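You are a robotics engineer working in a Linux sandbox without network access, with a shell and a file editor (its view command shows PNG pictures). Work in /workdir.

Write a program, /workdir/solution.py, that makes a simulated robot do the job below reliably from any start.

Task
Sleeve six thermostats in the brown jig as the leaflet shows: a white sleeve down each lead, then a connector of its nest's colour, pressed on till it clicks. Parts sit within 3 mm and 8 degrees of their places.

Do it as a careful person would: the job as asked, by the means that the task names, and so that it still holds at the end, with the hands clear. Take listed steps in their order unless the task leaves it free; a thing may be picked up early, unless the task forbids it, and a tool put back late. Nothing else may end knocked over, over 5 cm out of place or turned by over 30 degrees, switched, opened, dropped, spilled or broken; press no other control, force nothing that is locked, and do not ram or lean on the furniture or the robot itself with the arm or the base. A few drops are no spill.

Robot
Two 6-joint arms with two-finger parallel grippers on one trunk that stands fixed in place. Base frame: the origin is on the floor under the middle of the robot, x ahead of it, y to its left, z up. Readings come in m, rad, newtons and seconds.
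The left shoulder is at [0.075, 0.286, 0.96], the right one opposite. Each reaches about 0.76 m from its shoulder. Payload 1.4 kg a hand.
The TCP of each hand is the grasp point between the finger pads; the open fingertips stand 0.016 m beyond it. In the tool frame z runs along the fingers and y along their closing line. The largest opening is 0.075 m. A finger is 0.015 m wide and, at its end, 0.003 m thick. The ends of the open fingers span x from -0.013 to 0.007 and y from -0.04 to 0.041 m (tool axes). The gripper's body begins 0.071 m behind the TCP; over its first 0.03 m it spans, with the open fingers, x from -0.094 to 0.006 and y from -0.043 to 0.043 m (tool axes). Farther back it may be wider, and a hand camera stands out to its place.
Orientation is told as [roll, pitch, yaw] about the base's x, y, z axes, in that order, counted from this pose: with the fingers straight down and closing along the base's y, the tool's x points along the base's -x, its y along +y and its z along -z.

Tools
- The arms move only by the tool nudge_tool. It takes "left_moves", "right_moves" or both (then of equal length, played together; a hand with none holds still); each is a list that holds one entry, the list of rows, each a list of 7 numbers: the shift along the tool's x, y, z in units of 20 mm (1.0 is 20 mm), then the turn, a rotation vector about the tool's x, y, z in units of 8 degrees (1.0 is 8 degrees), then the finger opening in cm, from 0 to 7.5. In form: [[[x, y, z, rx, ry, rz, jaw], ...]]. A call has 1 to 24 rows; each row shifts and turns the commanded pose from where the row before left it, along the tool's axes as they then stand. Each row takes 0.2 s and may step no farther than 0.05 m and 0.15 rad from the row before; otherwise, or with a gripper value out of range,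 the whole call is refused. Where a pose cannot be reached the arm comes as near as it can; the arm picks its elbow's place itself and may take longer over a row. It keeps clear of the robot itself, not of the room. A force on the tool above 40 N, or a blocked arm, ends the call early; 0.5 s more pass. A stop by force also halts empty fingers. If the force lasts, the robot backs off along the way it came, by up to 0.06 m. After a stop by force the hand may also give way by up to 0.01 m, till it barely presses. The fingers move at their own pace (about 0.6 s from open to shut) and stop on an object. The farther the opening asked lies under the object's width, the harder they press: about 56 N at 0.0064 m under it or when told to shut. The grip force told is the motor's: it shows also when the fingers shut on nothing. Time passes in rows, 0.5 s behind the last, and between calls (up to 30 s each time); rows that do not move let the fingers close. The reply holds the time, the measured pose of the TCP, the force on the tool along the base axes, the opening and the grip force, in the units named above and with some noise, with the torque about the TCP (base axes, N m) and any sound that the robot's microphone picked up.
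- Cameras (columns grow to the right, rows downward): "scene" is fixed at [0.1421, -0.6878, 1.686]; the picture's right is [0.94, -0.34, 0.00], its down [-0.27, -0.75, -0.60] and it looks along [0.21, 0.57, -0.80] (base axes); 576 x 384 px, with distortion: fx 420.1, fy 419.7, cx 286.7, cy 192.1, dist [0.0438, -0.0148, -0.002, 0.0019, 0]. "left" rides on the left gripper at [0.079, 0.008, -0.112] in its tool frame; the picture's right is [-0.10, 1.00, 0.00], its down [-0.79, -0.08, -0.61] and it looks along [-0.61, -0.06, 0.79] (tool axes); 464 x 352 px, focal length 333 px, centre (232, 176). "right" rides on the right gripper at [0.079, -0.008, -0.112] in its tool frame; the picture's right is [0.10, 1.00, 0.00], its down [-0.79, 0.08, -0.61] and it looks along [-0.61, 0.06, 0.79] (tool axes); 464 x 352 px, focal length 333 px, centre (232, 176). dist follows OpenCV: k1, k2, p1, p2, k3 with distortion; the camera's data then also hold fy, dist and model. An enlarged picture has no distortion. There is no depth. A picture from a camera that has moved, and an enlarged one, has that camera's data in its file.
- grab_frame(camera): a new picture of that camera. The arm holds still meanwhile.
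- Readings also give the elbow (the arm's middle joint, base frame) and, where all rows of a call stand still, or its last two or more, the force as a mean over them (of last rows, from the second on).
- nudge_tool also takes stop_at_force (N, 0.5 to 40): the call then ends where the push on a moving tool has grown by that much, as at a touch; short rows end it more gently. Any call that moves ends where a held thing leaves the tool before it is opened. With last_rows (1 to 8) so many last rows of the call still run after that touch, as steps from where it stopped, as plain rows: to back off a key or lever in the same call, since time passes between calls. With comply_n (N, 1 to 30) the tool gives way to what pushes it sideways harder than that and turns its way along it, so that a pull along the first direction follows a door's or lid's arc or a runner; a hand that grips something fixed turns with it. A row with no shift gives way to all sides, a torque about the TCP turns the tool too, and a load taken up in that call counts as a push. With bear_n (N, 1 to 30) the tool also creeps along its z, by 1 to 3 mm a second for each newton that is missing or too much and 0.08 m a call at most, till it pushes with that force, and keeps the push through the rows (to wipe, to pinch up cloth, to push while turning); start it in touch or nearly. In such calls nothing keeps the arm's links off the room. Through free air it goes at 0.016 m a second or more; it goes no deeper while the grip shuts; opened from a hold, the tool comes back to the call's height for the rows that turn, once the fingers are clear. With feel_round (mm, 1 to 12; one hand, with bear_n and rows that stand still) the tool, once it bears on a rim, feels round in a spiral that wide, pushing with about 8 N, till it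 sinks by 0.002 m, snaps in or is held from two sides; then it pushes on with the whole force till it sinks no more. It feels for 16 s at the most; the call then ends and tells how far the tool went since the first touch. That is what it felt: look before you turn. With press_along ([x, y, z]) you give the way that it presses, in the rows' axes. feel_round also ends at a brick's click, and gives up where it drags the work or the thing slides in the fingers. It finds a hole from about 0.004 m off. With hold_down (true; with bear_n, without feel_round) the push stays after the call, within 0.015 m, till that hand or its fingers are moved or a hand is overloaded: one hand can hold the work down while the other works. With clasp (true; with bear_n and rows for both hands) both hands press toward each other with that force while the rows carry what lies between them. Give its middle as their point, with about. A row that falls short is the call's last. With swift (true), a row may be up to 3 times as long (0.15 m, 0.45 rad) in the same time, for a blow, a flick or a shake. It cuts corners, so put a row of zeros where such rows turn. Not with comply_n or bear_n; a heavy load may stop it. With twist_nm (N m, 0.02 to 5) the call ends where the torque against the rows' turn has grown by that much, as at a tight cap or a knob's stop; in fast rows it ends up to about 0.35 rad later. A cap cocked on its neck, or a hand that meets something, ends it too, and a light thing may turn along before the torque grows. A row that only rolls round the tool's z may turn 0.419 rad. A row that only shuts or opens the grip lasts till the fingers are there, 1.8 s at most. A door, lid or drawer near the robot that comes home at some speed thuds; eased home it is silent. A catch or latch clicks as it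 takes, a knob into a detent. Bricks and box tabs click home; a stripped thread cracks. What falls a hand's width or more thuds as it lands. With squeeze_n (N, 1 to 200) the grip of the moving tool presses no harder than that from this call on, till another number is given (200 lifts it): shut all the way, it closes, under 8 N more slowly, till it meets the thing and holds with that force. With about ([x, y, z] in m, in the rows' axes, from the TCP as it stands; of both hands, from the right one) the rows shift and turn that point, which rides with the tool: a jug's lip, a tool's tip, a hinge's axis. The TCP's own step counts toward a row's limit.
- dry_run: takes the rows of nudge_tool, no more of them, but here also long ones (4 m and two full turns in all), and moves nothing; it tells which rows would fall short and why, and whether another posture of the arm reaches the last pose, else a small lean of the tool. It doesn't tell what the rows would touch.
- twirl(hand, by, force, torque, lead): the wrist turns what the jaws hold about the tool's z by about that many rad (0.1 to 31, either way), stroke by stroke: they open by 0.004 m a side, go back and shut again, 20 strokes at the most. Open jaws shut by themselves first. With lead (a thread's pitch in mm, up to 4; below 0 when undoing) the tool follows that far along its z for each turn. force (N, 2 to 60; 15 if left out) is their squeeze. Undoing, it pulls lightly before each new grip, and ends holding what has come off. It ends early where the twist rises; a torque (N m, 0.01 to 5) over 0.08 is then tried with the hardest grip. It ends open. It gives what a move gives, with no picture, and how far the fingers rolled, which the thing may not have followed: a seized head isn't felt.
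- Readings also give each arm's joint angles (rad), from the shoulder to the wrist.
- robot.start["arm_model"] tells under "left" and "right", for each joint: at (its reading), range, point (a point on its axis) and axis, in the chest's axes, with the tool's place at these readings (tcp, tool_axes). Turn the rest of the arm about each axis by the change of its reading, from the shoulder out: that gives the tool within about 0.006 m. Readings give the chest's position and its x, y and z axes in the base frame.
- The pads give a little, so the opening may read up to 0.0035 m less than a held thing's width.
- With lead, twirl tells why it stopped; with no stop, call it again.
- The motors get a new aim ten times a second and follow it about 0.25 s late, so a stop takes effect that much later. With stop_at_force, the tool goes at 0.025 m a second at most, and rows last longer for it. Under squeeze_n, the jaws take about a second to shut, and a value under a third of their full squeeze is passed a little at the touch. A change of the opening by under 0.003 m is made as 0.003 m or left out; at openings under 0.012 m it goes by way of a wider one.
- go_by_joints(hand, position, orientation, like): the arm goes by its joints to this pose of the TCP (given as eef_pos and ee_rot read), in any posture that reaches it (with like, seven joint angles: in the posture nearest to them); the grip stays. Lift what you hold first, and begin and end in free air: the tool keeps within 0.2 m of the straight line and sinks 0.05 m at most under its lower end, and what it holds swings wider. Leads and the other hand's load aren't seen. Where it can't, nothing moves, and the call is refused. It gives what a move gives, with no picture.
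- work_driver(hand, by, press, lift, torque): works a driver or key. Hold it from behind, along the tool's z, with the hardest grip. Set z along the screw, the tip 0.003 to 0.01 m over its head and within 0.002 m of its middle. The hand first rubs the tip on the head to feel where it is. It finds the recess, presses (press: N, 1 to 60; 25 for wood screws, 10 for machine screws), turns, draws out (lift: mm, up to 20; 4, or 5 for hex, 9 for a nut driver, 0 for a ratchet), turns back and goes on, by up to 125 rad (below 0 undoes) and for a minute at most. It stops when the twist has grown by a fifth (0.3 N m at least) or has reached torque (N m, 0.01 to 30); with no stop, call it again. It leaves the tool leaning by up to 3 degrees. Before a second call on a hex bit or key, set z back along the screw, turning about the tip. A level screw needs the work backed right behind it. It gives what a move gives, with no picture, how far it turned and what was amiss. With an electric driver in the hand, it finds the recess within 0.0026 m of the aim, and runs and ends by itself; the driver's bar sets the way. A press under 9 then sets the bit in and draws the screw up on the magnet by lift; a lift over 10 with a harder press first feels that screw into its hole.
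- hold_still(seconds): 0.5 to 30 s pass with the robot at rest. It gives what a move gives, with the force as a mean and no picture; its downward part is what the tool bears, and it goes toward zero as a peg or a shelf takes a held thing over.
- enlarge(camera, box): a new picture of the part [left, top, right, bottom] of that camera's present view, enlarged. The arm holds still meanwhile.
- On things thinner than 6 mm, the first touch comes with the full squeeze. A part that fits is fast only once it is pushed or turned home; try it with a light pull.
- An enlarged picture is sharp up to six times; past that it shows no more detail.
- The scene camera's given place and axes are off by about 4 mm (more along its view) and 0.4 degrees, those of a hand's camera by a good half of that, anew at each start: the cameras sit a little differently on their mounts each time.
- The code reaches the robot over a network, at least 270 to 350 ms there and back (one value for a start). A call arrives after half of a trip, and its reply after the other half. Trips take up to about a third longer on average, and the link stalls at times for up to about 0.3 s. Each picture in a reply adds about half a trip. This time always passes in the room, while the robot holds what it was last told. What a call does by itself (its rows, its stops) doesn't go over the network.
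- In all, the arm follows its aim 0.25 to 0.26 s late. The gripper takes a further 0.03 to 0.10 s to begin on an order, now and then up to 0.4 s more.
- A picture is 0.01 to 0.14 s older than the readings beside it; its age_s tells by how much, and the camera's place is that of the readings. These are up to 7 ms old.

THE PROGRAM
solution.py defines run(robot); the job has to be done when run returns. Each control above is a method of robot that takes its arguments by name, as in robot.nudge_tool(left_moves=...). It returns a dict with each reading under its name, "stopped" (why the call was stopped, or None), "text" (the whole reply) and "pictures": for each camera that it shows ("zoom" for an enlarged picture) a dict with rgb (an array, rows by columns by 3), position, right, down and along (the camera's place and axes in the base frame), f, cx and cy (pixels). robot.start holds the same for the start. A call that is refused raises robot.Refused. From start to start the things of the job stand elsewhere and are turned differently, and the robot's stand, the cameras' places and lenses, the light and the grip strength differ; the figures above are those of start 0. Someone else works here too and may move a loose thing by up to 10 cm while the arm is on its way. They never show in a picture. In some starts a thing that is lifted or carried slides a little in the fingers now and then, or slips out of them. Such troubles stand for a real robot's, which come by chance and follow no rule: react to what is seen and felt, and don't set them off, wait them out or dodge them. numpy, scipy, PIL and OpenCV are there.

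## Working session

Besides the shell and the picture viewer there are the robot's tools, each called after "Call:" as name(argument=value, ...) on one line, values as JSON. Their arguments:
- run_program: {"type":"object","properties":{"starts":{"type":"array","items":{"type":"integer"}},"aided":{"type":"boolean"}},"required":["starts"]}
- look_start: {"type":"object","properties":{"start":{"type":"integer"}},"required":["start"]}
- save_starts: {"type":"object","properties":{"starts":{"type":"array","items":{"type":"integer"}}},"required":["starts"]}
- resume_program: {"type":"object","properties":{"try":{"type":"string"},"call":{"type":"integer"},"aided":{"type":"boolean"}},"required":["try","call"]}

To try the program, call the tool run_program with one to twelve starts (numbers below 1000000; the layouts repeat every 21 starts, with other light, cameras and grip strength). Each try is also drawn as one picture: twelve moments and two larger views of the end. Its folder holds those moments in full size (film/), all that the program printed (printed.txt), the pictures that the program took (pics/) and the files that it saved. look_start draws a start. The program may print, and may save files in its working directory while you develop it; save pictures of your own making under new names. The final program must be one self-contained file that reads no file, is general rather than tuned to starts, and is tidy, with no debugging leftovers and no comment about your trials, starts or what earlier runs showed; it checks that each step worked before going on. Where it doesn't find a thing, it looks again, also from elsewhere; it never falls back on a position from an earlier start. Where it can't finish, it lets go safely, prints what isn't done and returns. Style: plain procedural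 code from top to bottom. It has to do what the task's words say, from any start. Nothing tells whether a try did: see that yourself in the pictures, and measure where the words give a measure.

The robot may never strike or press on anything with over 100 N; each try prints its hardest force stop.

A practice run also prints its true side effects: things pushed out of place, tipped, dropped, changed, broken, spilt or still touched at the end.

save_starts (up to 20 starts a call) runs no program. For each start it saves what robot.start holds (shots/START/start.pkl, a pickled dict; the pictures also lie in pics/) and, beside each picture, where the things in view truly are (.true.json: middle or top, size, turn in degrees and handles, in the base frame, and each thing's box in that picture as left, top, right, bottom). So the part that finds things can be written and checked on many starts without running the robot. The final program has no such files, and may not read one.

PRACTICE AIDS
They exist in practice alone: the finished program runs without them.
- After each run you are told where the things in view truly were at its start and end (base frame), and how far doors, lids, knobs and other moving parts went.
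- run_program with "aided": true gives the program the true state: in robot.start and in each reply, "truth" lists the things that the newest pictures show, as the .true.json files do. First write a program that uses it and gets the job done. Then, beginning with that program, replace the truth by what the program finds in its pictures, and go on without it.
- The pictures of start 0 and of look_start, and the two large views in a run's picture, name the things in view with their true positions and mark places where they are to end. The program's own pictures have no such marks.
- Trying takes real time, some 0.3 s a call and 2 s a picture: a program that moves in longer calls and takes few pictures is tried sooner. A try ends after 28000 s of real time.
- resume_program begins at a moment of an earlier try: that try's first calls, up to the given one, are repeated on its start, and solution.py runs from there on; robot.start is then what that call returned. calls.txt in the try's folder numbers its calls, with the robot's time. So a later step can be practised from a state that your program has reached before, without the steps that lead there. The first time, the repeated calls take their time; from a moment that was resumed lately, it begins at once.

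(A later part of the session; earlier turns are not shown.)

```bash
cd /workdir && ls src && wc -l src/* && cat src/90_job.py
```

```text
00_head.py
10_geom.py
20_kin.py
25_room.py
30_move.py
40_see.py
50_bench.py
60_parts.py
62_survey.py
63_strays.py
65_plan.py
70_handle.py
75_fit.py
80_start.py
90_job.py
    38 src/00_head.py
    61 src/10_geom.py
    71 src/20_kin.py
   129 src/25_room.py
   258 src/30_move.py
   178 src/40_see.py
   171 src/50_bench.py
   237 src/60_parts.py
   342 src/62_survey.py
   206 src/63_strays.py
   427 src/65_plan.py
   211 src/70_handle.py
   383 src/75_fit.py
   106 src/80_start.py
   240 src/90_job.py
  3058 total


# ---------------------------------------------------------------- the job

MOST_TRIES = 7


def open_nests(kind, colour=None):
    """The nests that are ready for a part of this kind, and for a connector, of this colour."""
    return [nest for nest in range(6) if len(in_nest(nest)) == KINDS.index(kind)
            and (kind != "connector" or colour in (None, world["colours"][nest]))]


def nests_for(part):
    """The nests that will need a part like this one; all if it is one too many."""
    return [nest for nest in range(6) if not in_nest(nest, part["kind"])
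            and (part["kind"] != "connector" or world["colours"][nest] == part["colour"])] or list(range(6))


def candidates(kind):
    return [part for part in loose(kind) if open_nests(kind, part.get("colour")) and part.get("fails", 0) < MOST_TRIES]


def lacking(kind):
    """Whether too few parts of this kind, or connectors of some colour, are known that may yet be fitted."""
    wanted = [world["colours"][nest] * (kind == "connector") for nest in range(6) if not in_nest(nest, kind)]
    known = [part["colour"] if kind == "connector" else "" for part in loose(kind) if part.get("fails", 0) < MOST_TRIES]
    return any(wanted.count(colour) > known.count(colour) for colour in wanted)


def inspect(part, arm=None):
    """Look closely at a part with the hand that is given, or with the one that gets there best."""
    if part.get("fails", 0) > 2:
        part.pop("hole", None)
    how = examine_holder if "hole" in part else examine if shows_colour(part) else examine_rod
    how(arm or best_eye(middle_of(part), [part]), part)


def plan_and_take(part, plan):
    """Take a part as plan(sides) chooses, after a fresh look with the hand that does it. Returns the move, or None."""
    fresh = not part.get("examined")
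    if fresh:
        inspect(part)
    move = plan(SIDES)
    if move and not (fresh and move["arm"]["side"] == part["examined"]):
        inspect(part, move["arm"])
        move = plan([move["arm"]["side"]])
    if move:
        log("TAKE", part["kind"], part.get("colour"), move["arm"]["side"], "cost", move["cost"], "pitch", pitch_of(move["pose"][1]) / DEG, "grip", local(part["frame"], move["pose"][0]) / MM, move["opening"] / MM) #dbg
        grasp(part, move)
        lift(move["arm"], part)
    return move


def put_away(part):
    """Put a held part on a free place from which it is easy to fit; or else back where it came from; or else straight down."""
    arm = arms[part["held"]]
    part["stuck"] = part.get("stuck", 0) + 1
    if part["stuck"] > 3:
        lower(arm, np.zeros(3), tool_pose(arm)[0], 0.4, 3 * MM)
        ease_off(arm)
        let_go(arm, part, carried(tool_pose(arm), part["grip"]))
        return
    move = choose_move(part, bench_goals(part, nests_for(part)), 0.02) if part["stuck"] < 3 else None
    log("ASIDE", part["kind"], move and move["frame"][0] * 1000) #dbg
    set_down(arm, part, move["frame"] if move else part["origin"])
    if move:
        part.update(moves=part.get("moves", 0) + 1, tried=[])


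def move_aside(part):
    """Move a part to a better place. Tells whether there was a way to."""
    if plan_and_take(part, lambda sides: choose_move(part, bench_goals(part, nests_for(part)), 0.02, False, sides)):
        put_away(part)
        return True
    return False


def in_the_way(part):
    """Whether a connector has to be moved before the thermostats stand in the jig."""
    if support_under(middle_of(part)) == JIG_TOP:
        return True
    if by_the_jig(part) > 0.14 or part.get("moves"):
        return False
    if not part.get("examined"):
        inspect(part)
    move = when_jig_is_full(choose_move, part, *fitting_goals(part, nests_for(part))[:2])
    return move is None or move["cost"] > 2.5


def clear_the_jig():
    """Move the connectors that lie on the jig or close by it. Returns what it costs to fill each nest before the rest are gone."""
    costs = np.zeros(6)
    for part in sorted(loose("connector"), key=by_the_jig):
        if any(part is other for other in world["parts"]) and not part.get("harmless"):
            part["hitches"] = part.get("hitches", 0) + 1
            if part["hitches"] <= MOST_TRIES:
                part["harmless"] = not in_the_way(part)
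                if part["harmless"] or move_aside(part):
                    continue
                part.update(hitches=part["hitches"] - 0.5, examined=None)
            distances = norm(flat(np.array([nest_frame(nest)[0] for nest in range(6)]) - middle_of(part)))
            on_jig = support_under(middle_of(part)) == JIG_TOP
            costs += np.where(on_jig & (distances < 30 * MM), np.inf, 6 * ramp(-distances, -0.15, -0.05))
    return costs


def fit_next(kind):
    """Fit one more part of a kind, or bring one nearer to that. Tells whether there was one to work on."""
    costs = clear_the_jig() if kind == "thermostat" else np.zeros(6)
    if not candidates(kind) or np.isinf(costs[open_nests(kind)]).all():
        return False
    part = min(candidates(kind), key=lambda one: by_the_jig(one) + 0.3 * one.get("fails", 0) - one.get("moves", 0) * (kind == "thermostat"))
    part["fails"] = part.get("fails", 0) + 1
    nests = open_nests(kind, part.get("colour"))
    limit = 5 + 2 * part.get("moves", 0) + part["fails"] + costs[nests].min()
    choices = [nests]
    if "hole" in part:
        # The nest that lies farthest from the holder comes first: only the nearest sleeves can be brought to it.
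        choices, limit, costs = [nests[:1], nests], np.inf, 2.0 * (np.arange(6) != nests[0])

    def plan(sides):
        moves = (plan_fitting(part, some, costs, sides=sides) for some in choices if part["kind"] == kind)
        return next((move for move in moves if move and move["cost"] < limit), None)

    if plan_and_take(part, plan):
        fit(part, nests, costs)
    elif part["kind"] == kind and "hole" not in part and move_aside(part):
        part["fails"] -= 0.5
    return True


def empty_the_hands():
    """After a mishap, put down what is held. What has slipped out right over its nest may have dropped into place."""
    for part in [part for part in world["parts"] if part.get("held")]:
        arm = arms[part["held"]]
        foot = carried(tool_pose(arm), part["grip"])[0]
        below = [nest for nest in open_nests(part["kind"], part.get("colour")) if norm(flat(lead_tip(nest) - foot)) < 8 * MM]
        if "nest" in part:
            leave_fitted(part, part["nest"])
        elif arm["load"] is not None:
            put_away(part)
        elif below:
            log("LOST over its nest", part["kind"], foot * 1000) #dbg
            leave_fitted(part, below[0])
        else:
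            log("LOST", part["kind"], foot * 1000) #dbg
            forget(part)
            let_go(arm, part, (flat(foot) + TABLE * UP, np.eye(3)))


def search(kind):
    """Look for missing parts: in the holder, then with the scene camera, then all over the bench with the hands' cameras,
    beginning where the last one got lost. Tells whether they were found."""
    log("SEARCH", kind) #dbg
    last = ([world["jig"][0]] + [middle_of(part) for part in world["forgotten"] if part["kind"] == kind])[-1]
    places = placed(world["jig"], grid((-0.24, -0.12, 0, 0.12, 0.27), (-0.4, -0.2, 0, 0.2, 0.38), TABLE - JIG_TOP)).reshape(-1, 3)
    checked = []

    def look_over(views):
        if kind in PALE:
            follow_streaks(views, kind, checked)

    if kind == "sleeve":
        attempt(recount_sleeves)
    if lacking(kind):
        attempt(look_over, survey())
    for place in sorted([flat(last) + TABLE * UP, *places], key=lambda one: norm(one - last)):
        if lacking(kind) and room_gap((place + 0.03 * UP)[None], world["parts"])[0] > 0:
            attempt(lambda: look_over([go_and_look(best_eye(place), place, elevation=55 * DEG)]))
    return not lacking(kind)


def attempt(function, *arguments):
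    """Tells whether a step went through."""
    try:
        function(*arguments)
        return True
    except Trouble as trouble:
        log("TROUBLE:", trouble) #dbg
        print("A step failed:", trouble)
        return False


def next_step(progress):
    """Do what is most pressing: clear up after a mishap, check what was just fitted, look for what is missing, or fit more.

    progress counts for each kind how often it was sought in vain, and lists the stages before which all nests are checked anew.
    """
    empty_the_hands()
    while world["doubted"]:
        nest = world["doubted"].pop()
        if in_nest(nest):
            verify(nest)
    slack = [part for nest in range(6) for part in in_nest(nest, "connector") if not part["good"] and part["fails"] < MOST_TRIES]
    missing = [kind for kind in KINDS if lacking(kind) and progress[kind] < 1]
    kinds = [kind for kind in KINDS if open_nests(kind) and progress[kind] < 3]
    if kinds and kinds[0] != progress.get("stage"): progress["stage"] = kinds[0]; checkpoint(kinds[0]) #dbg
    stage = (kinds + ["end"])[0]
    if slack:
        press_again(slack[0])
    elif stage in progress["checks"] and not missing:
        progress["checks"].remove(stage)
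        world["doubted"] = set(range(6))
    elif missing or kinds:
        if missing or not fit_next(kinds[0]):
            kind = (missing or kinds)[0]
            progress[kind] += 1
            progress[kind] -= 0.8 * search(kind)
    else:
        progress["over"] = True


def do_job():
    progress = dict(dict.fromkeys(KINDS, 0), checks=["sleeve", "end"], over=False)
    for _ in range(200):
        if not progress["over"]:
            attempt(next_step, progress)


def stand_back():
    empty_the_hands()
    for arm in arms.values():
        park(arm)


def report():
    undone = ["nest %d: %s %s" % (nest + 1, kind, "not rightly fitted" if in_nest(nest, kind) else "missing")
              for nest in range(6) for kind in KINDS if not any(part["good"] for part in in_nest(nest, kind))]
    print("Not done: " + "; ".join(undone) if undone else "All six thermostats are sleeved and have their connectors.")


def run(robot):
    wake_up(robot)
    steps = [(calibrate_hand, arm) for arm in arms.values()] + [(find_bench,), (survey,)]
    steps += [(true_up, arm) for arm in arms.values()] + [(see_all_dots,)]
    if all(any(attempt(*one) for _ in range(3)) for one in steps):
        do_job()
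    any(attempt(stand_back) for _ in range(4))
    report()
```

```bash
cd /workdir && cat t48.py && cat build.py && cat mk.sh && cat ed.py
```

```text
import os,sys
os.environ['OMP_NUM_THREADS']='1';os.environ['OPENBLAS_NUM_THREADS']='1'
exec(open('/workdir/core.py').read())
np.set_printoptions(linewidth=250,suppress=True,precision=1)
for r in sys.argv[1:]:
    w,a=pickle.load(open('runs/048_start%s/sleeve.pkl'%r,'rb'));world.update(w);arms.update(a)
    P=list(world['parts']);S=sorted(loose('sleeve'),key=by_the_jig)
    print(r,'errors right',a['right']['errors'][:10]/DEG,a['right']['errors'][10:13]/MM,'leaflet',local(world['jig'],world['screens'][-1][0][0])/MM)
    for nest in (0,1):
      for mode in ('all','nearer gone'):
        out=[]
        for k,s in enumerate(S):
            world['parts']=[p for p in P if mode=='all' or not any(p is o for o in S[:k])]
            t=[]
            for side in SIDES:
                m=plan_fitting(s,[nest],np.zeros(6),sides=[side])
                t.append('%s %4.1f/%2.0f'%(side[0],m['cost'],local(s['frame'],m['pose'][0])[2]/MM) if m else '%s    -   '%side[0])
            out.append(' '.join(t))
        print('  nest',nest,'%-11s'%mode,' | '.join(out),flush=True)
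    print('  holes',[tuple((s['hole'][:2]/MM).round().astype(int).tolist()) for s in S])
import sys,glob,re
final='final' in sys.argv
extra=[a for a in sys.argv[1:] if a.endswith('.py')]
files=sorted(glob.glob('/workdir/src/*.py'))
txt=''.join(open(f).read() for f in files)
if final: txt=''.join(l for l in txt.splitlines(True) if not l.rstrip().endswith('#dbg'))
open('/workdir/core.py','w').write(txt)
for e in extra: txt+='\n\n'+open(e).read()
if 'core' not in sys.argv: open('/workdir/solution.py','w').write(txt)
compile(txt,'solution.py','exec')
#!/bin/bash
# mk.sh layouts...
cd /workdir; python3 build.py core; echo "$@" | tr ' ' '\n' | xargs -P2 -n1 python3 mock.py 2>&1 | sort -n | cut -c1-${W:-260}
def sub(f,a,b,n=1):
    f='/workdir/src/'+f;t=open(f).read();assert t.count(a)>=1,(f,a)
    assert n==0 or t.count(a)==1,('ambiguous',f,a)
    open(f,'w').write(t.replace(a,b))
def cut(f,name,new):
    import re
    f='/workdir/src/'+f;t=open(f).read();m=re.search(r'^def '+name+r'\(.*?(?=^\n\n\S|\Z)',t,re.S|re.M);assert m,name
    open(f,'w').write(t[:m.start()]+new.strip('\n')+'\n'+t[m.end():] if new else t[:m.start()]+t[m.end()+2:])
```

```bash
cd /workdir && cp -r src src_bak9 && cat src/65_plan.py
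```

```text
# ---------------------------------------------------------------- choosing poses

# Where a hand's camera sits in the tool's frame, and how far from the tool's z its picture begins.
CAMERA_PLACE, PICTURE_RIM = np.array([0.079, 0, -0.112]), 10 * DEG
WATCHING_JAW = 0.05
# How much wider than a part the fingers may open for it, with the cost of that, by whether the part stands.
SLACKS = {True: ((20 * MM, 0), (14 * MM, 1)), False: ((11 * MM, 0), (5 * MM, 0.7))}


def pitch_of(axes):
    return np.arctan2(-axes[..., 2, 0], -axes[..., 2, 2])


def strain(arm, p, axes):
    """What it costs to work near the joints' stops; infinite out of reach."""
    room = joint_room(arm, p, axes)
    return np.where(room > 0.06, 3 * np.maximum(0.35 - room, 0), np.inf)


def blocked(eyes, spots, balls):
    """For each camera place (rows) and spot (columns), whether one of some balls comes between them."""
    spots = np.reshape(spots, (-1, 1, 3))
    ways, offsets = np.reshape(eyes, (-1, 1, 1, 3)) - spots, balls[:, :3] - spots
    nearest = np.clip(dot(offsets, ways) / dot(ways, ways), 0, 1)[..., None] * ways
    return (norm(offsets - nearest) - balls[:, 3]).min(-1) < 0.5 * MM


def hidden(eyes, spots, spare):
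    """The same for the things on the bench."""
    spots = np.reshape(spots, (-1, 1, 3))
    ways = np.reshape(eyes, (-1, 1, 1, 3)) - spots
    return room_gap(spots + np.linspace(0, 1, 50)[4:, None] ** 2 * ways, spare).min(-1) < 1.5 * MM


def out_of_sight(eyes, part):
    return hidden(eyes, middle_of(part) + 1.5 * MM * UP, [part])[:, 0]


def balls_of(arm, pose, opening):
    middles, radii = arm_balls(arm, pose[0][None], pose[1][None])
    fingers = finger_balls(opening)
    return np.vstack([np.c_[middles[0], radii], np.c_[placed(pose, fingers[:, :3]), fingers[:, 3]]])


def viewpoints(arm, target, elevations, distances, sideways=(0,)):
    """Tool poses that have the target in the free half of the camera's picture, with the ways they look."""
    yaw, elevation, distance, aside = combinations(np.arange(0, 360, 15) * DEG, np.array(elevations) * DEG, distances, sideways)
    axes = tool_axes(yaw, 66 * DEG - elevation)
    sight = dot(axes @ arm["mount"][1], unit(np.array([0, -0.25, 1]) + np.outer(aside, (1, 0, 0)))[:, None])
    p = target - distance[:, None] * sight - axes @ arm["mount"][0]
    first = posture(arm, *tool_pose(arm))[0]
    cost = strain(arm, p, axes) + 0.25 * norm(posture(arm, p, axes)[0] - first) + abs(aside)
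    return p, axes, sight, distance, cost


def likeness(sights, others):
    """How nearly each line of sight repeats one of some others: 0 from 35 degrees apart on, 1 if it is the same."""
    return sum(ramp(sights @ other, np.cos(35 * DEG), 1) for other in others)


def view_for(arm, target, spare=(), unlike=(), margin=0.015, elevation=70 * DEG):
    """A pose above all things from which the camera sees a place well, with its cost; None if there is none."""
    p, axes, sight, distance, cost = viewpoints(arm, target, (30, 40, 50, 60, 70), (0.24, 0.28, 0.33, 0.39, 0.46, 0.55), (0, 0.3, -0.3))
    cost = cost + 6 * distance + 4 * abs(np.sin(elevation) + sight[:, 2]) + 3.6 * likeness(sight, unlike)
    cost[lowest_point(arm, p, axes) < CRUISE - 0.025 + margin] = np.inf
    some = np.argsort(cost)[:min(200, np.isfinite(cost).sum())]
    if len(some):
        some = some[np.minimum(*clearance(arm, p[some], axes[some], 0.075, alone=True)) > margin]
    if not len(some):
        return None
    spots = target + np.array([(0, 0, 0), (9, 9, 0), (9, -9, 0), (-9, 9, 0), (-9, -9, 0)]) * MM
    ends = [end for part in spare if part and part["kind"] == "connector" for end in placed(part["frame"], np.outer((0, 0, 24), MM * UP))]
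    spots, eyes = np.vstack([spots] + ends), target - distance[some, None] * sight[some]
    total = cost[some] + 0.6 * hidden(eyes, spots, spare).sum(1) + 0.6 * in_line(eyes, target, spare)
    best = some[total.argmin()]
    return total.min(), (p[best], axes[best])


def watch_poses(arm, part, nest, pose, unlike=()):
    """Poses, each with its cost, from which the other hand sees this one fit a part from this pose on; the best first."""
    kind = part["kind"]
    watcher, target = other_arm(arm), work_spots(kind, nest).mean(0)
    drop, elevation, elevations = dict(thermostat=(0.015, 42, (30, 40, 50, 60)), sleeve=(0.09, 28, (5, 12, 20, 30, 40, 50)),
                                       connector=(0.05, 14, (5, 12, 20, 30, 40)))[kind]
    p, axes, sight, distance, cost = viewpoints(watcher, target, elevations, (0.2, 0.25, 0.3, 0.36, 0.43, 0.51, 0.6), (0, 0.35, -0.35))
    cost = cost + 3 * distance + 4 * abs(sight[:, 2] + np.sin(elevation * DEG)) + 3 * likeness(sight, unlike)
    some = np.flatnonzero(np.isfinite(cost))
    cost[some] += watching_cost(target - distance[some, None] * sight[some], arm, part, nest, pose)
    order = np.argsort(cost)[:np.isfinite(cost).sum()]
    for first in range(0, len(order), 100):
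        some = order[first:first + 100]
        gaps = [arms_gap(watcher, p[some], axes[some], WATCHING_JAW, arm, (pose[0] + rise * UP, pose[1])) - 0.012
                for rise in (-drop, 0, 0.06)]
        gaps += clearance(watcher, p[some], axes[some], WATCHING_JAW, alone=True)
        for i in some[np.min(gaps, 0) > 0.015]:
            yield cost[i], (p[i], axes[i])


def in_line(eyes, tip, spare):
    """For each camera place, whether another upright part stands so nearly in line with a lead that it could be taken for it."""
    offsets = np.array([flat(part["frame"][0] - tip) for part in world["parts"]
                        if stands(part) and not part.get("held") and not any(part is other for other in spare)]).reshape(-1, 3)
    return (abs(unit(np.cross(UP, tip - np.reshape(eyes, (-1, 3)))) @ offsets[norm(offsets) < 0.12].T) < 10 * MM).any(1)


def work_spots(kind, nest):
    """What a camera has to see while a part is fitted."""
    if kind == "thermostat":
        return placed(nest_frame(nest), block((-10, 10), (-5, 5), (20,)))
    return lead_tip(nest) + np.outer((10, -5, -25), MM * UP)


def before_the_paper(eyes, nest):
    """For each camera place, how much of a sleeve that comes down over a nest has the white leaflet behind it (0 to 1)."""
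    spots = lead_tip(nest) + np.array([0, 12, 28])[:, None, None] * MM * UP
    beyond = spots + unit(spots - np.reshape(eyes, (-1, 1, 1, 3))) * np.arange(0.02, 0.7, 0.02)[:, None]
    return ((box_gap(beyond, *world["screens"][-1]) < 5 * MM) & (beyond[..., 2] > TABLE - 0.02)).any(2).mean(1)


def own_sight_cost(arm, part, nest, pose):
    """How ill the holding hand's own camera sees the lead."""
    if part["kind"] == "thermostat":
        return 0
    eye, spots, spare = camera_pose(arm, pose)[0], work_spots(part["kind"], nest), [part] + in_nest(nest)
    return (4 * hidden(eye, spots, spare).any() + 3 * in_line(eye, spots[0], spare)[0]
            + 3 * (part["kind"] == "sleeve") * before_the_paper(eye, nest)[0])


def watching_cost(eyes, arm, part, nest, pose):
    """How ill cameras at these places tell what the holding hand's own camera cannot; infinite if they do not see the work."""
    kind, eyes = part["kind"], np.reshape(eyes, (-1, 3))
    spots, spare = work_spots(kind, nest), [part] + in_nest(nest)
    own, hand = camera_pose(arm, pose)[0], balls_of(arm, pose, WIDTHS[kind])
    apart = abs(np.cross(unit(flat(spots[0] - eyes)), unit(flat(spots[0] - own)))[:, 2])
    blind, cost = (hidden(eyes, spots, spare) | blocked(eyes, spots, hand)).any(1) | (apart < 0.45), 5 * (1 - apart)
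    if kind != "thermostat":
        blind |= in_line(eyes, spots[0], spare)
    if kind == "sleeve":
        cost += 3 * before_the_paper(eyes, nest)
    if kind == "connector":
        rim = lead_tip(nest) + 14 * MM * UP + np.outer((-1, 1), CONNECTOR_RADIUS * unit(flat(pose[1][:, 2])))
        blind |= blocked(eyes + 25 * MM * UP, rim, hand).any(1)
    return np.where(blind, np.inf, cost)


def stands(part):
    return part["frame"][1][2, 2] > 0.7


def shows_colour(part):
    """Whether a part is known by its colour; the others are known by a pale streak."""
    return part["kind"] == "connector" or part["kind"] == "thermostat" and stands(part)


def support_under(points):
    """Height of what things at these places lie on."""
    height = TABLE
    for frame, low, high in world["supports"]:
        inside = local(frame, points)[..., :2]
        height = np.where(np.all((inside > low[:2]) & (inside < high[:2]), -1), frame[0][2], height)
    return height


def floor_under(points):
    """The same for places that may be low beside the jig or the holder."""
    height = support_under(points)
    return np.where(height < points[..., 2] + 3 * MM, height, TABLE)


def tip_depth(axes, opening):
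    """How far the lowest corner of the fingertips is under the TCP."""
    ends = axes[..., 2, :] @ (np.array([(-6, 0, 16), (7, 0, 16)]) * MM).T
    return abs(axes[..., 2, 1]) * (opening / 2 + 3 * MM) - ends.min(-1)


def grasps(part, exact):
    """Tool poses in which the fingers lie round a part, what speaks against each, and how wide the part is for them.

    exact asks for those in which the part can be fitted; the others only do to move it about.
    """
    foot, axis, kind = part["frame"][0], part["frame"][1][:, 2], part["kind"]
    if stands(part):
        heights = dict(thermostat=(35, 47, 60, 75, 86), sleeve=(55, 46, 38), connector=(17,))[kind]
        height, yaw, pitch = combinations(np.array(heights) * MM, np.arange(0, 360, 10) * DEG, np.arange(-20, 86, 7.5) * DEG)
        axes = turn(np.cross(UP, axis)) @ tool_axes(yaw, pitch)
        p, width = foot + height[:, None] * axis, np.full(len(height), WIDTHS[kind])
        # A sleeve that is gripped low can jam in its hole.
        cost = (120 if kind == "sleeve" else 25) * abs(height - height[0]) + 1.5 * abs(pitch - 22 * DEG)
    else:
        any_how, across = kind == "connector" and not exact, unit(np.cross(UP, axis))
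        places = dict(thermostat=(35, 23, 45, 55, 72), sleeve=(33, 27, 21), connector=(15.5, 12) + (6, 19) * any_how)[kind]
        # Fingers that come down off centre roll a connector away from a wall.
        place, way, pitch, lean, aside = combinations(np.array(places) * MM, (0, np.pi), np.arange(-45, 61, 7.5) * DEG,
                                                      np.array((0, 12, -12) + (24, -24) * (not exact)) * DEG,
                                                      np.array((0,) + (2, -2, 4.5, -4.5) * any_how) * MM)
        cost = 100 * abs(place - place[0]) * (kind != "thermostat") + abs(pitch + 15 * DEG) + 20 * lean ** 2 + 700 * abs(aside)
        spot, width = foot + np.outer(place, axis) + np.outer(aside, across), np.full(len(cost), WIDTHS[kind])
        axes = turn(lean[:, None] * unit(flat(axis))) @ tool_axes(heading(axis) + way, pitch)
        if any_how:
            aside, way, pitch = combinations(np.arange(-4, 5, 2) * MM, (np.pi / 2, -np.pi / 2), np.arange(-30, 41, 10) * DEG)
            spot = np.vstack([spot, foot + CONNECTOR_LENGTH / 2 * axis + np.outer(aside, across)])
            axes = np.vstack([axes, tool_axes(heading(axis) + way, pitch)])
            cost, width = np.r_[cost, 2.5 + 200 * abs(aside) + abs(pitch)], np.r_[width, np.full(len(aside), CONNECTOR_LENGTH)]
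        p = spot - 13 * MM * axes[..., 2]
        floor = floor_under(spot) + 0.5 * MM + tip_depth(axes, width + 5 * MM)
        higher = np.maximum(floor - p[:, 2], -2 * MM / abs(axes[:, 2, 2]))
        # Leaning fingers rise along themselves, so that the part stays midway between them.
        upward = unit(UP - axes[:, 2, 1:2] * axes[:, :, 1])
        p = p + upward * (higher / upward[:, 2])[:, None]
        cost = cost + np.where(higher < 6 * MM, 400 * np.maximum(higher - 1.5 * MM, 0), np.inf)
        if kind == "thermostat":
            fingers = finger_balls(WIDTHS[kind] + 5 * MM)
            tips = p[:, None] + fingers[:, :3] @ axes.transpose(0, 2, 1)
            cost[np.min([rod_gap(tips, *case) - fingers[:, 3] for case in rods_of(part)[1:]], (0, 2)) < 0] = np.inf
        if near_a_step(middle_of(part)):
            cost = cost + 2.5 * out_of_sight(p + 5 * MM * UP + axes @ CAMERA_PLACE, part)
    cost = cost + sum(2.5 * ramp(np.sum(axes * tried, (1, 2)), 2.7, 3) for tried in part.get("tried", []))
    if exact:
        eye = p + axes @ CAMERA_PLACE - foot
        elevation = np.arcsin(unit(eye) @ axis)
        # The camera has to see a thermostat's case, and the lead under a sleeve or a connector.
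        lowest = -eye - 21 * MM * (kind != "thermostat") * axis
        to_rim = np.arctan2(-dot(lowest, axes[..., 0]), dot(lowest, axes[..., 2])) - PICTURE_RIM
        if kind == "thermostat":
            cost = cost + 1.5 * ramp(-elevation, -34 * DEG, -24 * DEG)
            cost[(to_rim < 5 * DEG) | (elevation < 24 * DEG) | (not stands(part))] = np.inf
        else:
            cost = cost + 1.5 * ramp(-to_rim, -4 * DEG, 0)
            cost[(to_rim < 0.5 * DEG) | (elevation > 58 * DEG) | (dot(foot - p, axes[..., 0]) < 0)] = np.inf
    return p, axes, cost, width


def crowding(arm, p, axes, opening, spare, lifts):
    """What it costs to have the hand near things in this pose and above it; infinite if it is too near."""
    lifts = np.array(lifts) * MM
    near, far = clearance(arm, p + lifts[:, None] * UP, np.array([axes] * len(lifts)), opening, spare, alone=True)
    if near.min() < 1.2 * MM or far.min() < 4 * MM:
        return np.inf
    return 0.25 * max(5 - near[1:].min() / MM, 0) + 0.12 * max(15 - far.min() / MM, 0)


def goal_strain(arm, grips, goals, rise):
    """What it costs to bring a part down to each goal (columns) with each grip (rows)."""
    p, axes = tool_for(goals, (grips[0][:, None], grips[1][:, None]))
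    return goals[2] + strain(arm, p, axes) + strain(arm, p + rise * UP, axes)


def free_grasps(arm, part, p, axes, cost, width):
    """The numbers of the cheapest grasps that have room for the hand, a few hundred at most."""
    order, free = np.argsort(cost)[:np.isfinite(cost).sum()], []
    for first in range(0, len(order), 200):
        for size in np.unique(width) if len(free) < 150 else []:
            some = order[first:first + 200][width[order[first:first + 200]] == size]
            if len(some):
                near, far = clearance(arm, p[some] + 2 * MM * UP, axes[some], size + SLACKS[stands(part)][-1][0], [part], True)
                free += list(some[(near > 1.2 * MM) & (far > 4 * MM)])
    return np.array(free, int)


def choose_move(part, goals, rise, exact=True, sides=SIDES, judge=None):
    """The best way to bring a part to one of the goals (origins, axes, costs), coming down to it by rise.

    judge(arm, pose, number) may add a cost for coming in to a goal in a pose. Returns the arm, the pose and the opening
    with which it takes the part, how it then has it, and the goal; or None.
    """
    held, options = part.get("held"), []
    if held:
        grips, width = (part["grip"][0][None], part["grip"][1][None]), [arms[held]["width"]]
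    else:
        p, axes, cost, width = grasps(part, exact)
        grips = grip_of((p, axes), part)
    for side in [held] if held else sides:
        start, some = np.zeros(1), np.zeros(1, int)
        if not held:
            start = cost + strain(arms[side], p, axes) + strain(arms[side], p + 0.025 * UP, axes)
            if len(goals[2]) < 10:
                start[np.isinf(goal_strain(arms[side], grips, goals, rise).min(1))] = np.inf
            some = free_grasps(arms[side], part, p, axes, start, width)
        if len(some):
            total = start[some, None] + goal_strain(arms[side], (grips[0][some], grips[1][some]), goals, rise)
            options += [(total[i, j], side, some[i], j) for i, j in np.argwhere(np.isfinite(total))]
    best, takes, misses, checks = (np.inf, None), {}, {}, 0
    for total, side, i, j in sorted(options):
        if total >= best[0] or checks > (250 if best[0] < total + 3 else 1200):
            break
        if misses.get((side, i), 0) > (400 if held else 15):
            continue
        arm, grip = dict(arms[side], load=None), (grips[0][i], grips[1][i])
        if (side, i) not in takes:
            checks += 1
            takes[side, i] = (0, 0) if held else min(
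                (crowding(arm, p[i], axes[i], width[i] + slack, [part], (2, 6, 25, 55, 90)) + extra, width[i] + slack)
                for slack, extra in SLACKS[stands(part)])
        total += takes[side, i][0]
        if total < best[0]:
            checks += 1
            there = tool_for((goals[0][j], goals[1][j]), grip)
            total += crowding(arm, *there, max(width[i] + 0.009, 0.016), [part], (2, 6, 30, 60, 90))
            over = (there[0] + (rise - 2 * MM) * UP, there[1])
            total += judge(arms[side], over, j) if judge and total < best[0] else 0
            misses[side, i] = misses.get((side, i), 0) + 1
            if total < best[0]:
                best = (total, dict(arm=arms[side], grip=grip, opening=takes[side, i][1], width=width[i], cost=total, goal=j,
                                    frame=(goals[0][j], goals[1][j]), over=over, pose=None if held else (p[i], axes[i])))
    return best[1]


def nest_frame(nest):
    """Where a thermostat is to sit: its screw toward the end of the jig that the leaflet shows it facing."""
    return placed(world["jig"], (0, NEST_Y[nest], NEST_FLOOR - JIG_TOP)), world["jig"][1] @ yawed(-90 * DEG)


def lead_tip(nest):
    return nest_frame(nest)[0] + LEAD_TOP * UP


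def fitted_frame(kind, nest):
    foot, axes = nest_frame(nest)
    return foot + dict(thermostat=0, sleeve=SLEEVE_FOOT, connector=LEAD_TOP - CONNECTOR_DEPTH)[kind] * UP, axes


def fitting_goals(part, nests, costs=None):
    """The frames in which a part may be let go at these nests, as choose_move takes them; how high it has to come in over
    them; and the nest of each."""
    kind = part["kind"]
    nest, yaw = combinations(nests, [0] if kind == "thermostat" else np.arange(0, 360, 7.5) * DEG)
    feet = np.array([fitted_frame(kind, i)[0] for i in nest])
    if kind == "sleeve":
        feet[:, 2] += 3 * MM if "hole" in part else 50 * MM
    rise = 15 * MM + (0 if kind == "thermostat" else lead_tip(0)[2] - feet[0, 2])
    return (feet, nest_frame(0)[1] @ yawed(yaw), np.zeros(len(nest)) if costs is None else costs[nest]), rise, nest


def brushing_cost(part, nest, pose):
    """What speaks against fingers that end close by the other leads: the hand's lean is corrected as it goes down."""
    fingers = finger_balls(0.016)
    gap = parts_gap(placed(pose, fingers[:, :3]), [part] + in_nest(nest)) - fingers[:, 3]
    return 3 * ramp(-gap.min(), -15 * MM, -3 * MM)


def plan_fitting(part, nests, costs, failures=(), sides=SIDES):
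    """The best way to bring a part to one of these nests so that it can be fitted and watched; None if there is none.

    failures holds the moves that did not work before.
    """
    goals, rise, nest_of = fitting_goals(part, nests, costs)
    judged = []

    def like(arm, pose, nest, move, angle):
        return move["arm"] is arm and move["nest"] == nest and norm(turn_of(pose[1] @ move["over"][1].T)) < angle

    def judge(arm, pose, number):
        nest = nest_of[number]
        known = [move["cost"] for move in judged if like(arm, pose, nest, move, 16 * DEG)]
        if not known:
            known = [next(watch_poses(arm, part, nest, pose), [10])[0] if len(judged) < 40 else 10]
            judged.append(dict(arm=arm, nest=nest, over=pose, cost=known[0]))
        again = sum((move["nest"] == nest) + like(arm, pose, nest, move, 25 * DEG) for move in failures)
        end = (pose[0] - rise * UP, pose[1])
        pressing = pressing_cost(arm, end, nest) if part["kind"] == "connector" else 0
        return max(known[0] - 3, 0) + own_sight_cost(arm, part, nest, pose) + brushing_cost(part, nest, end) + pressing + again

    move = choose_move(part, goals, rise, True, sides, judge)
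    return move and dict(move, nest=nest_of[move["goal"]])


def when_jig_is_full(function, *arguments):
    """What a function gives if all thermostats stand in the jig with their sleeves and connectors."""
    parts = world["parts"]
    world["parts"] = loose("connector") + [dict(kind=kind, frame=fitted_frame(kind, nest), nest=nest)
                                           for nest in range(6) for kind in ("thermostat", "sleeve")]
    try:
        return function(*arguments)
    finally:
        world["parts"] = parts


def onward_cost(part, frames, nests):
    """For level frames on the bench, about what it would cost to fit the part from there."""
    example = dict(part, frame=(frames[0][0], frames[1][0]), tried=[])
    fallen = part["kind"] == "thermostat" and not stands(example)
    p, axes, cost, _ = grasps(example, not fallen)
    if fallen:
        # It can be stood up by a hand that leans toward its case.
        some = np.flatnonzero((axes[:, :, 2] @ example["frame"][1][:, 2] < -0.55) & (cost < 2))
    else:
        some = np.flatnonzero(cost < (np.inf if stands(example) else 1.2))[::11 if stands(example) else 1]
    grips, cost = grip_of((p[some], axes[some]), example), cost[some]
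    p, axes = tool_for(frames, (grips[0][:, None], grips[1][:, None]))
    goals, rise, _ = fitting_goals(part, nests)
    best, each = np.full(len(frames[0]), 12.0), np.arange(len(frames[0]))
    for arm in arms.values():
        total = (cost + (5 if fallen else goal_strain(arm, grips, goals, rise).min(1)))[:, None] + strain(arm, p, axes)
        i = total.argmin(0)
        far = clearance(dict(arm, load=None), p[i, each], axes[i, each], 0.02, [part], True)[1]
        best = np.minimum(best, total[i, each] + 6 * ramp(-far, -0.03, 0))
    return best


def bench_goals(part, nests):
    """Free places to which a part may be moved, with what it would cost to fit it from there.

    A fallen thermostat is stood up, or else laid so that it can be.
    """
    kind, fallen = part["kind"], not stands(dict(frame=part["origin"] if part.get("held") else part["frame"]))
    xs = np.r_[np.arange(-0.22, -0.06, 0.035), 0.07, 0.105]
    spots = placed(world["jig"], grid(xs, np.arange(-0.16, 0.3, 0.045), TABLE - JIG_TOP)).reshape(-1, 3)
    others = np.array([middle_of(other) for other in world["parts"] if other is not part and not other.get("held")] + [UP])
    room = np.minimum(norm(flat(spots[:, None] - others)).min(1) - 15 * MM,
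                      np.min([box_gap(spots + height * UP, *box) for box in world["boxes"] for height in (0.01, 0.06)], 0))
    ways = dict(thermostat=[np.eye(3)] + [FALLEN] * fallen, sleeve=[LYING if fallen else np.eye(3)], connector=[LYING])[kind]
    goals = []
    for way in ways:
        lying = way[2, 2] < 0.5
        needed = 50 * MM if kind == "sleeve" or way is FALLEN else 30 * MM
        i, yaw = combinations(np.flatnonzero(room > needed), np.arange(0, 360, 30) * DEG)
        axes, middle = yawed(yaw) @ way, 0.4 * LEAD_TOP * UP if way is FALLEN else MIDDLES[kind]
        feet = spots[i] + lying * ((LYING_HEIGHTS[kind] + 3 * MM) * UP - axes @ middle)
        if len(i):
            arguments = (part, (feet, axes), nests)
            onward = when_jig_is_full(onward_cost, *arguments) if kind == "connector" else onward_cost(*arguments)
            goals.append((feet, axes, 1.5 * onward + 30 * np.maximum(0.06 - room[i], 0) + norm(spots[i] - middle_of(part))))
    if not goals:
        raise Trouble("there is no free place on the bench")
    return tuple(map(np.concatenate, zip(*goals)))
```

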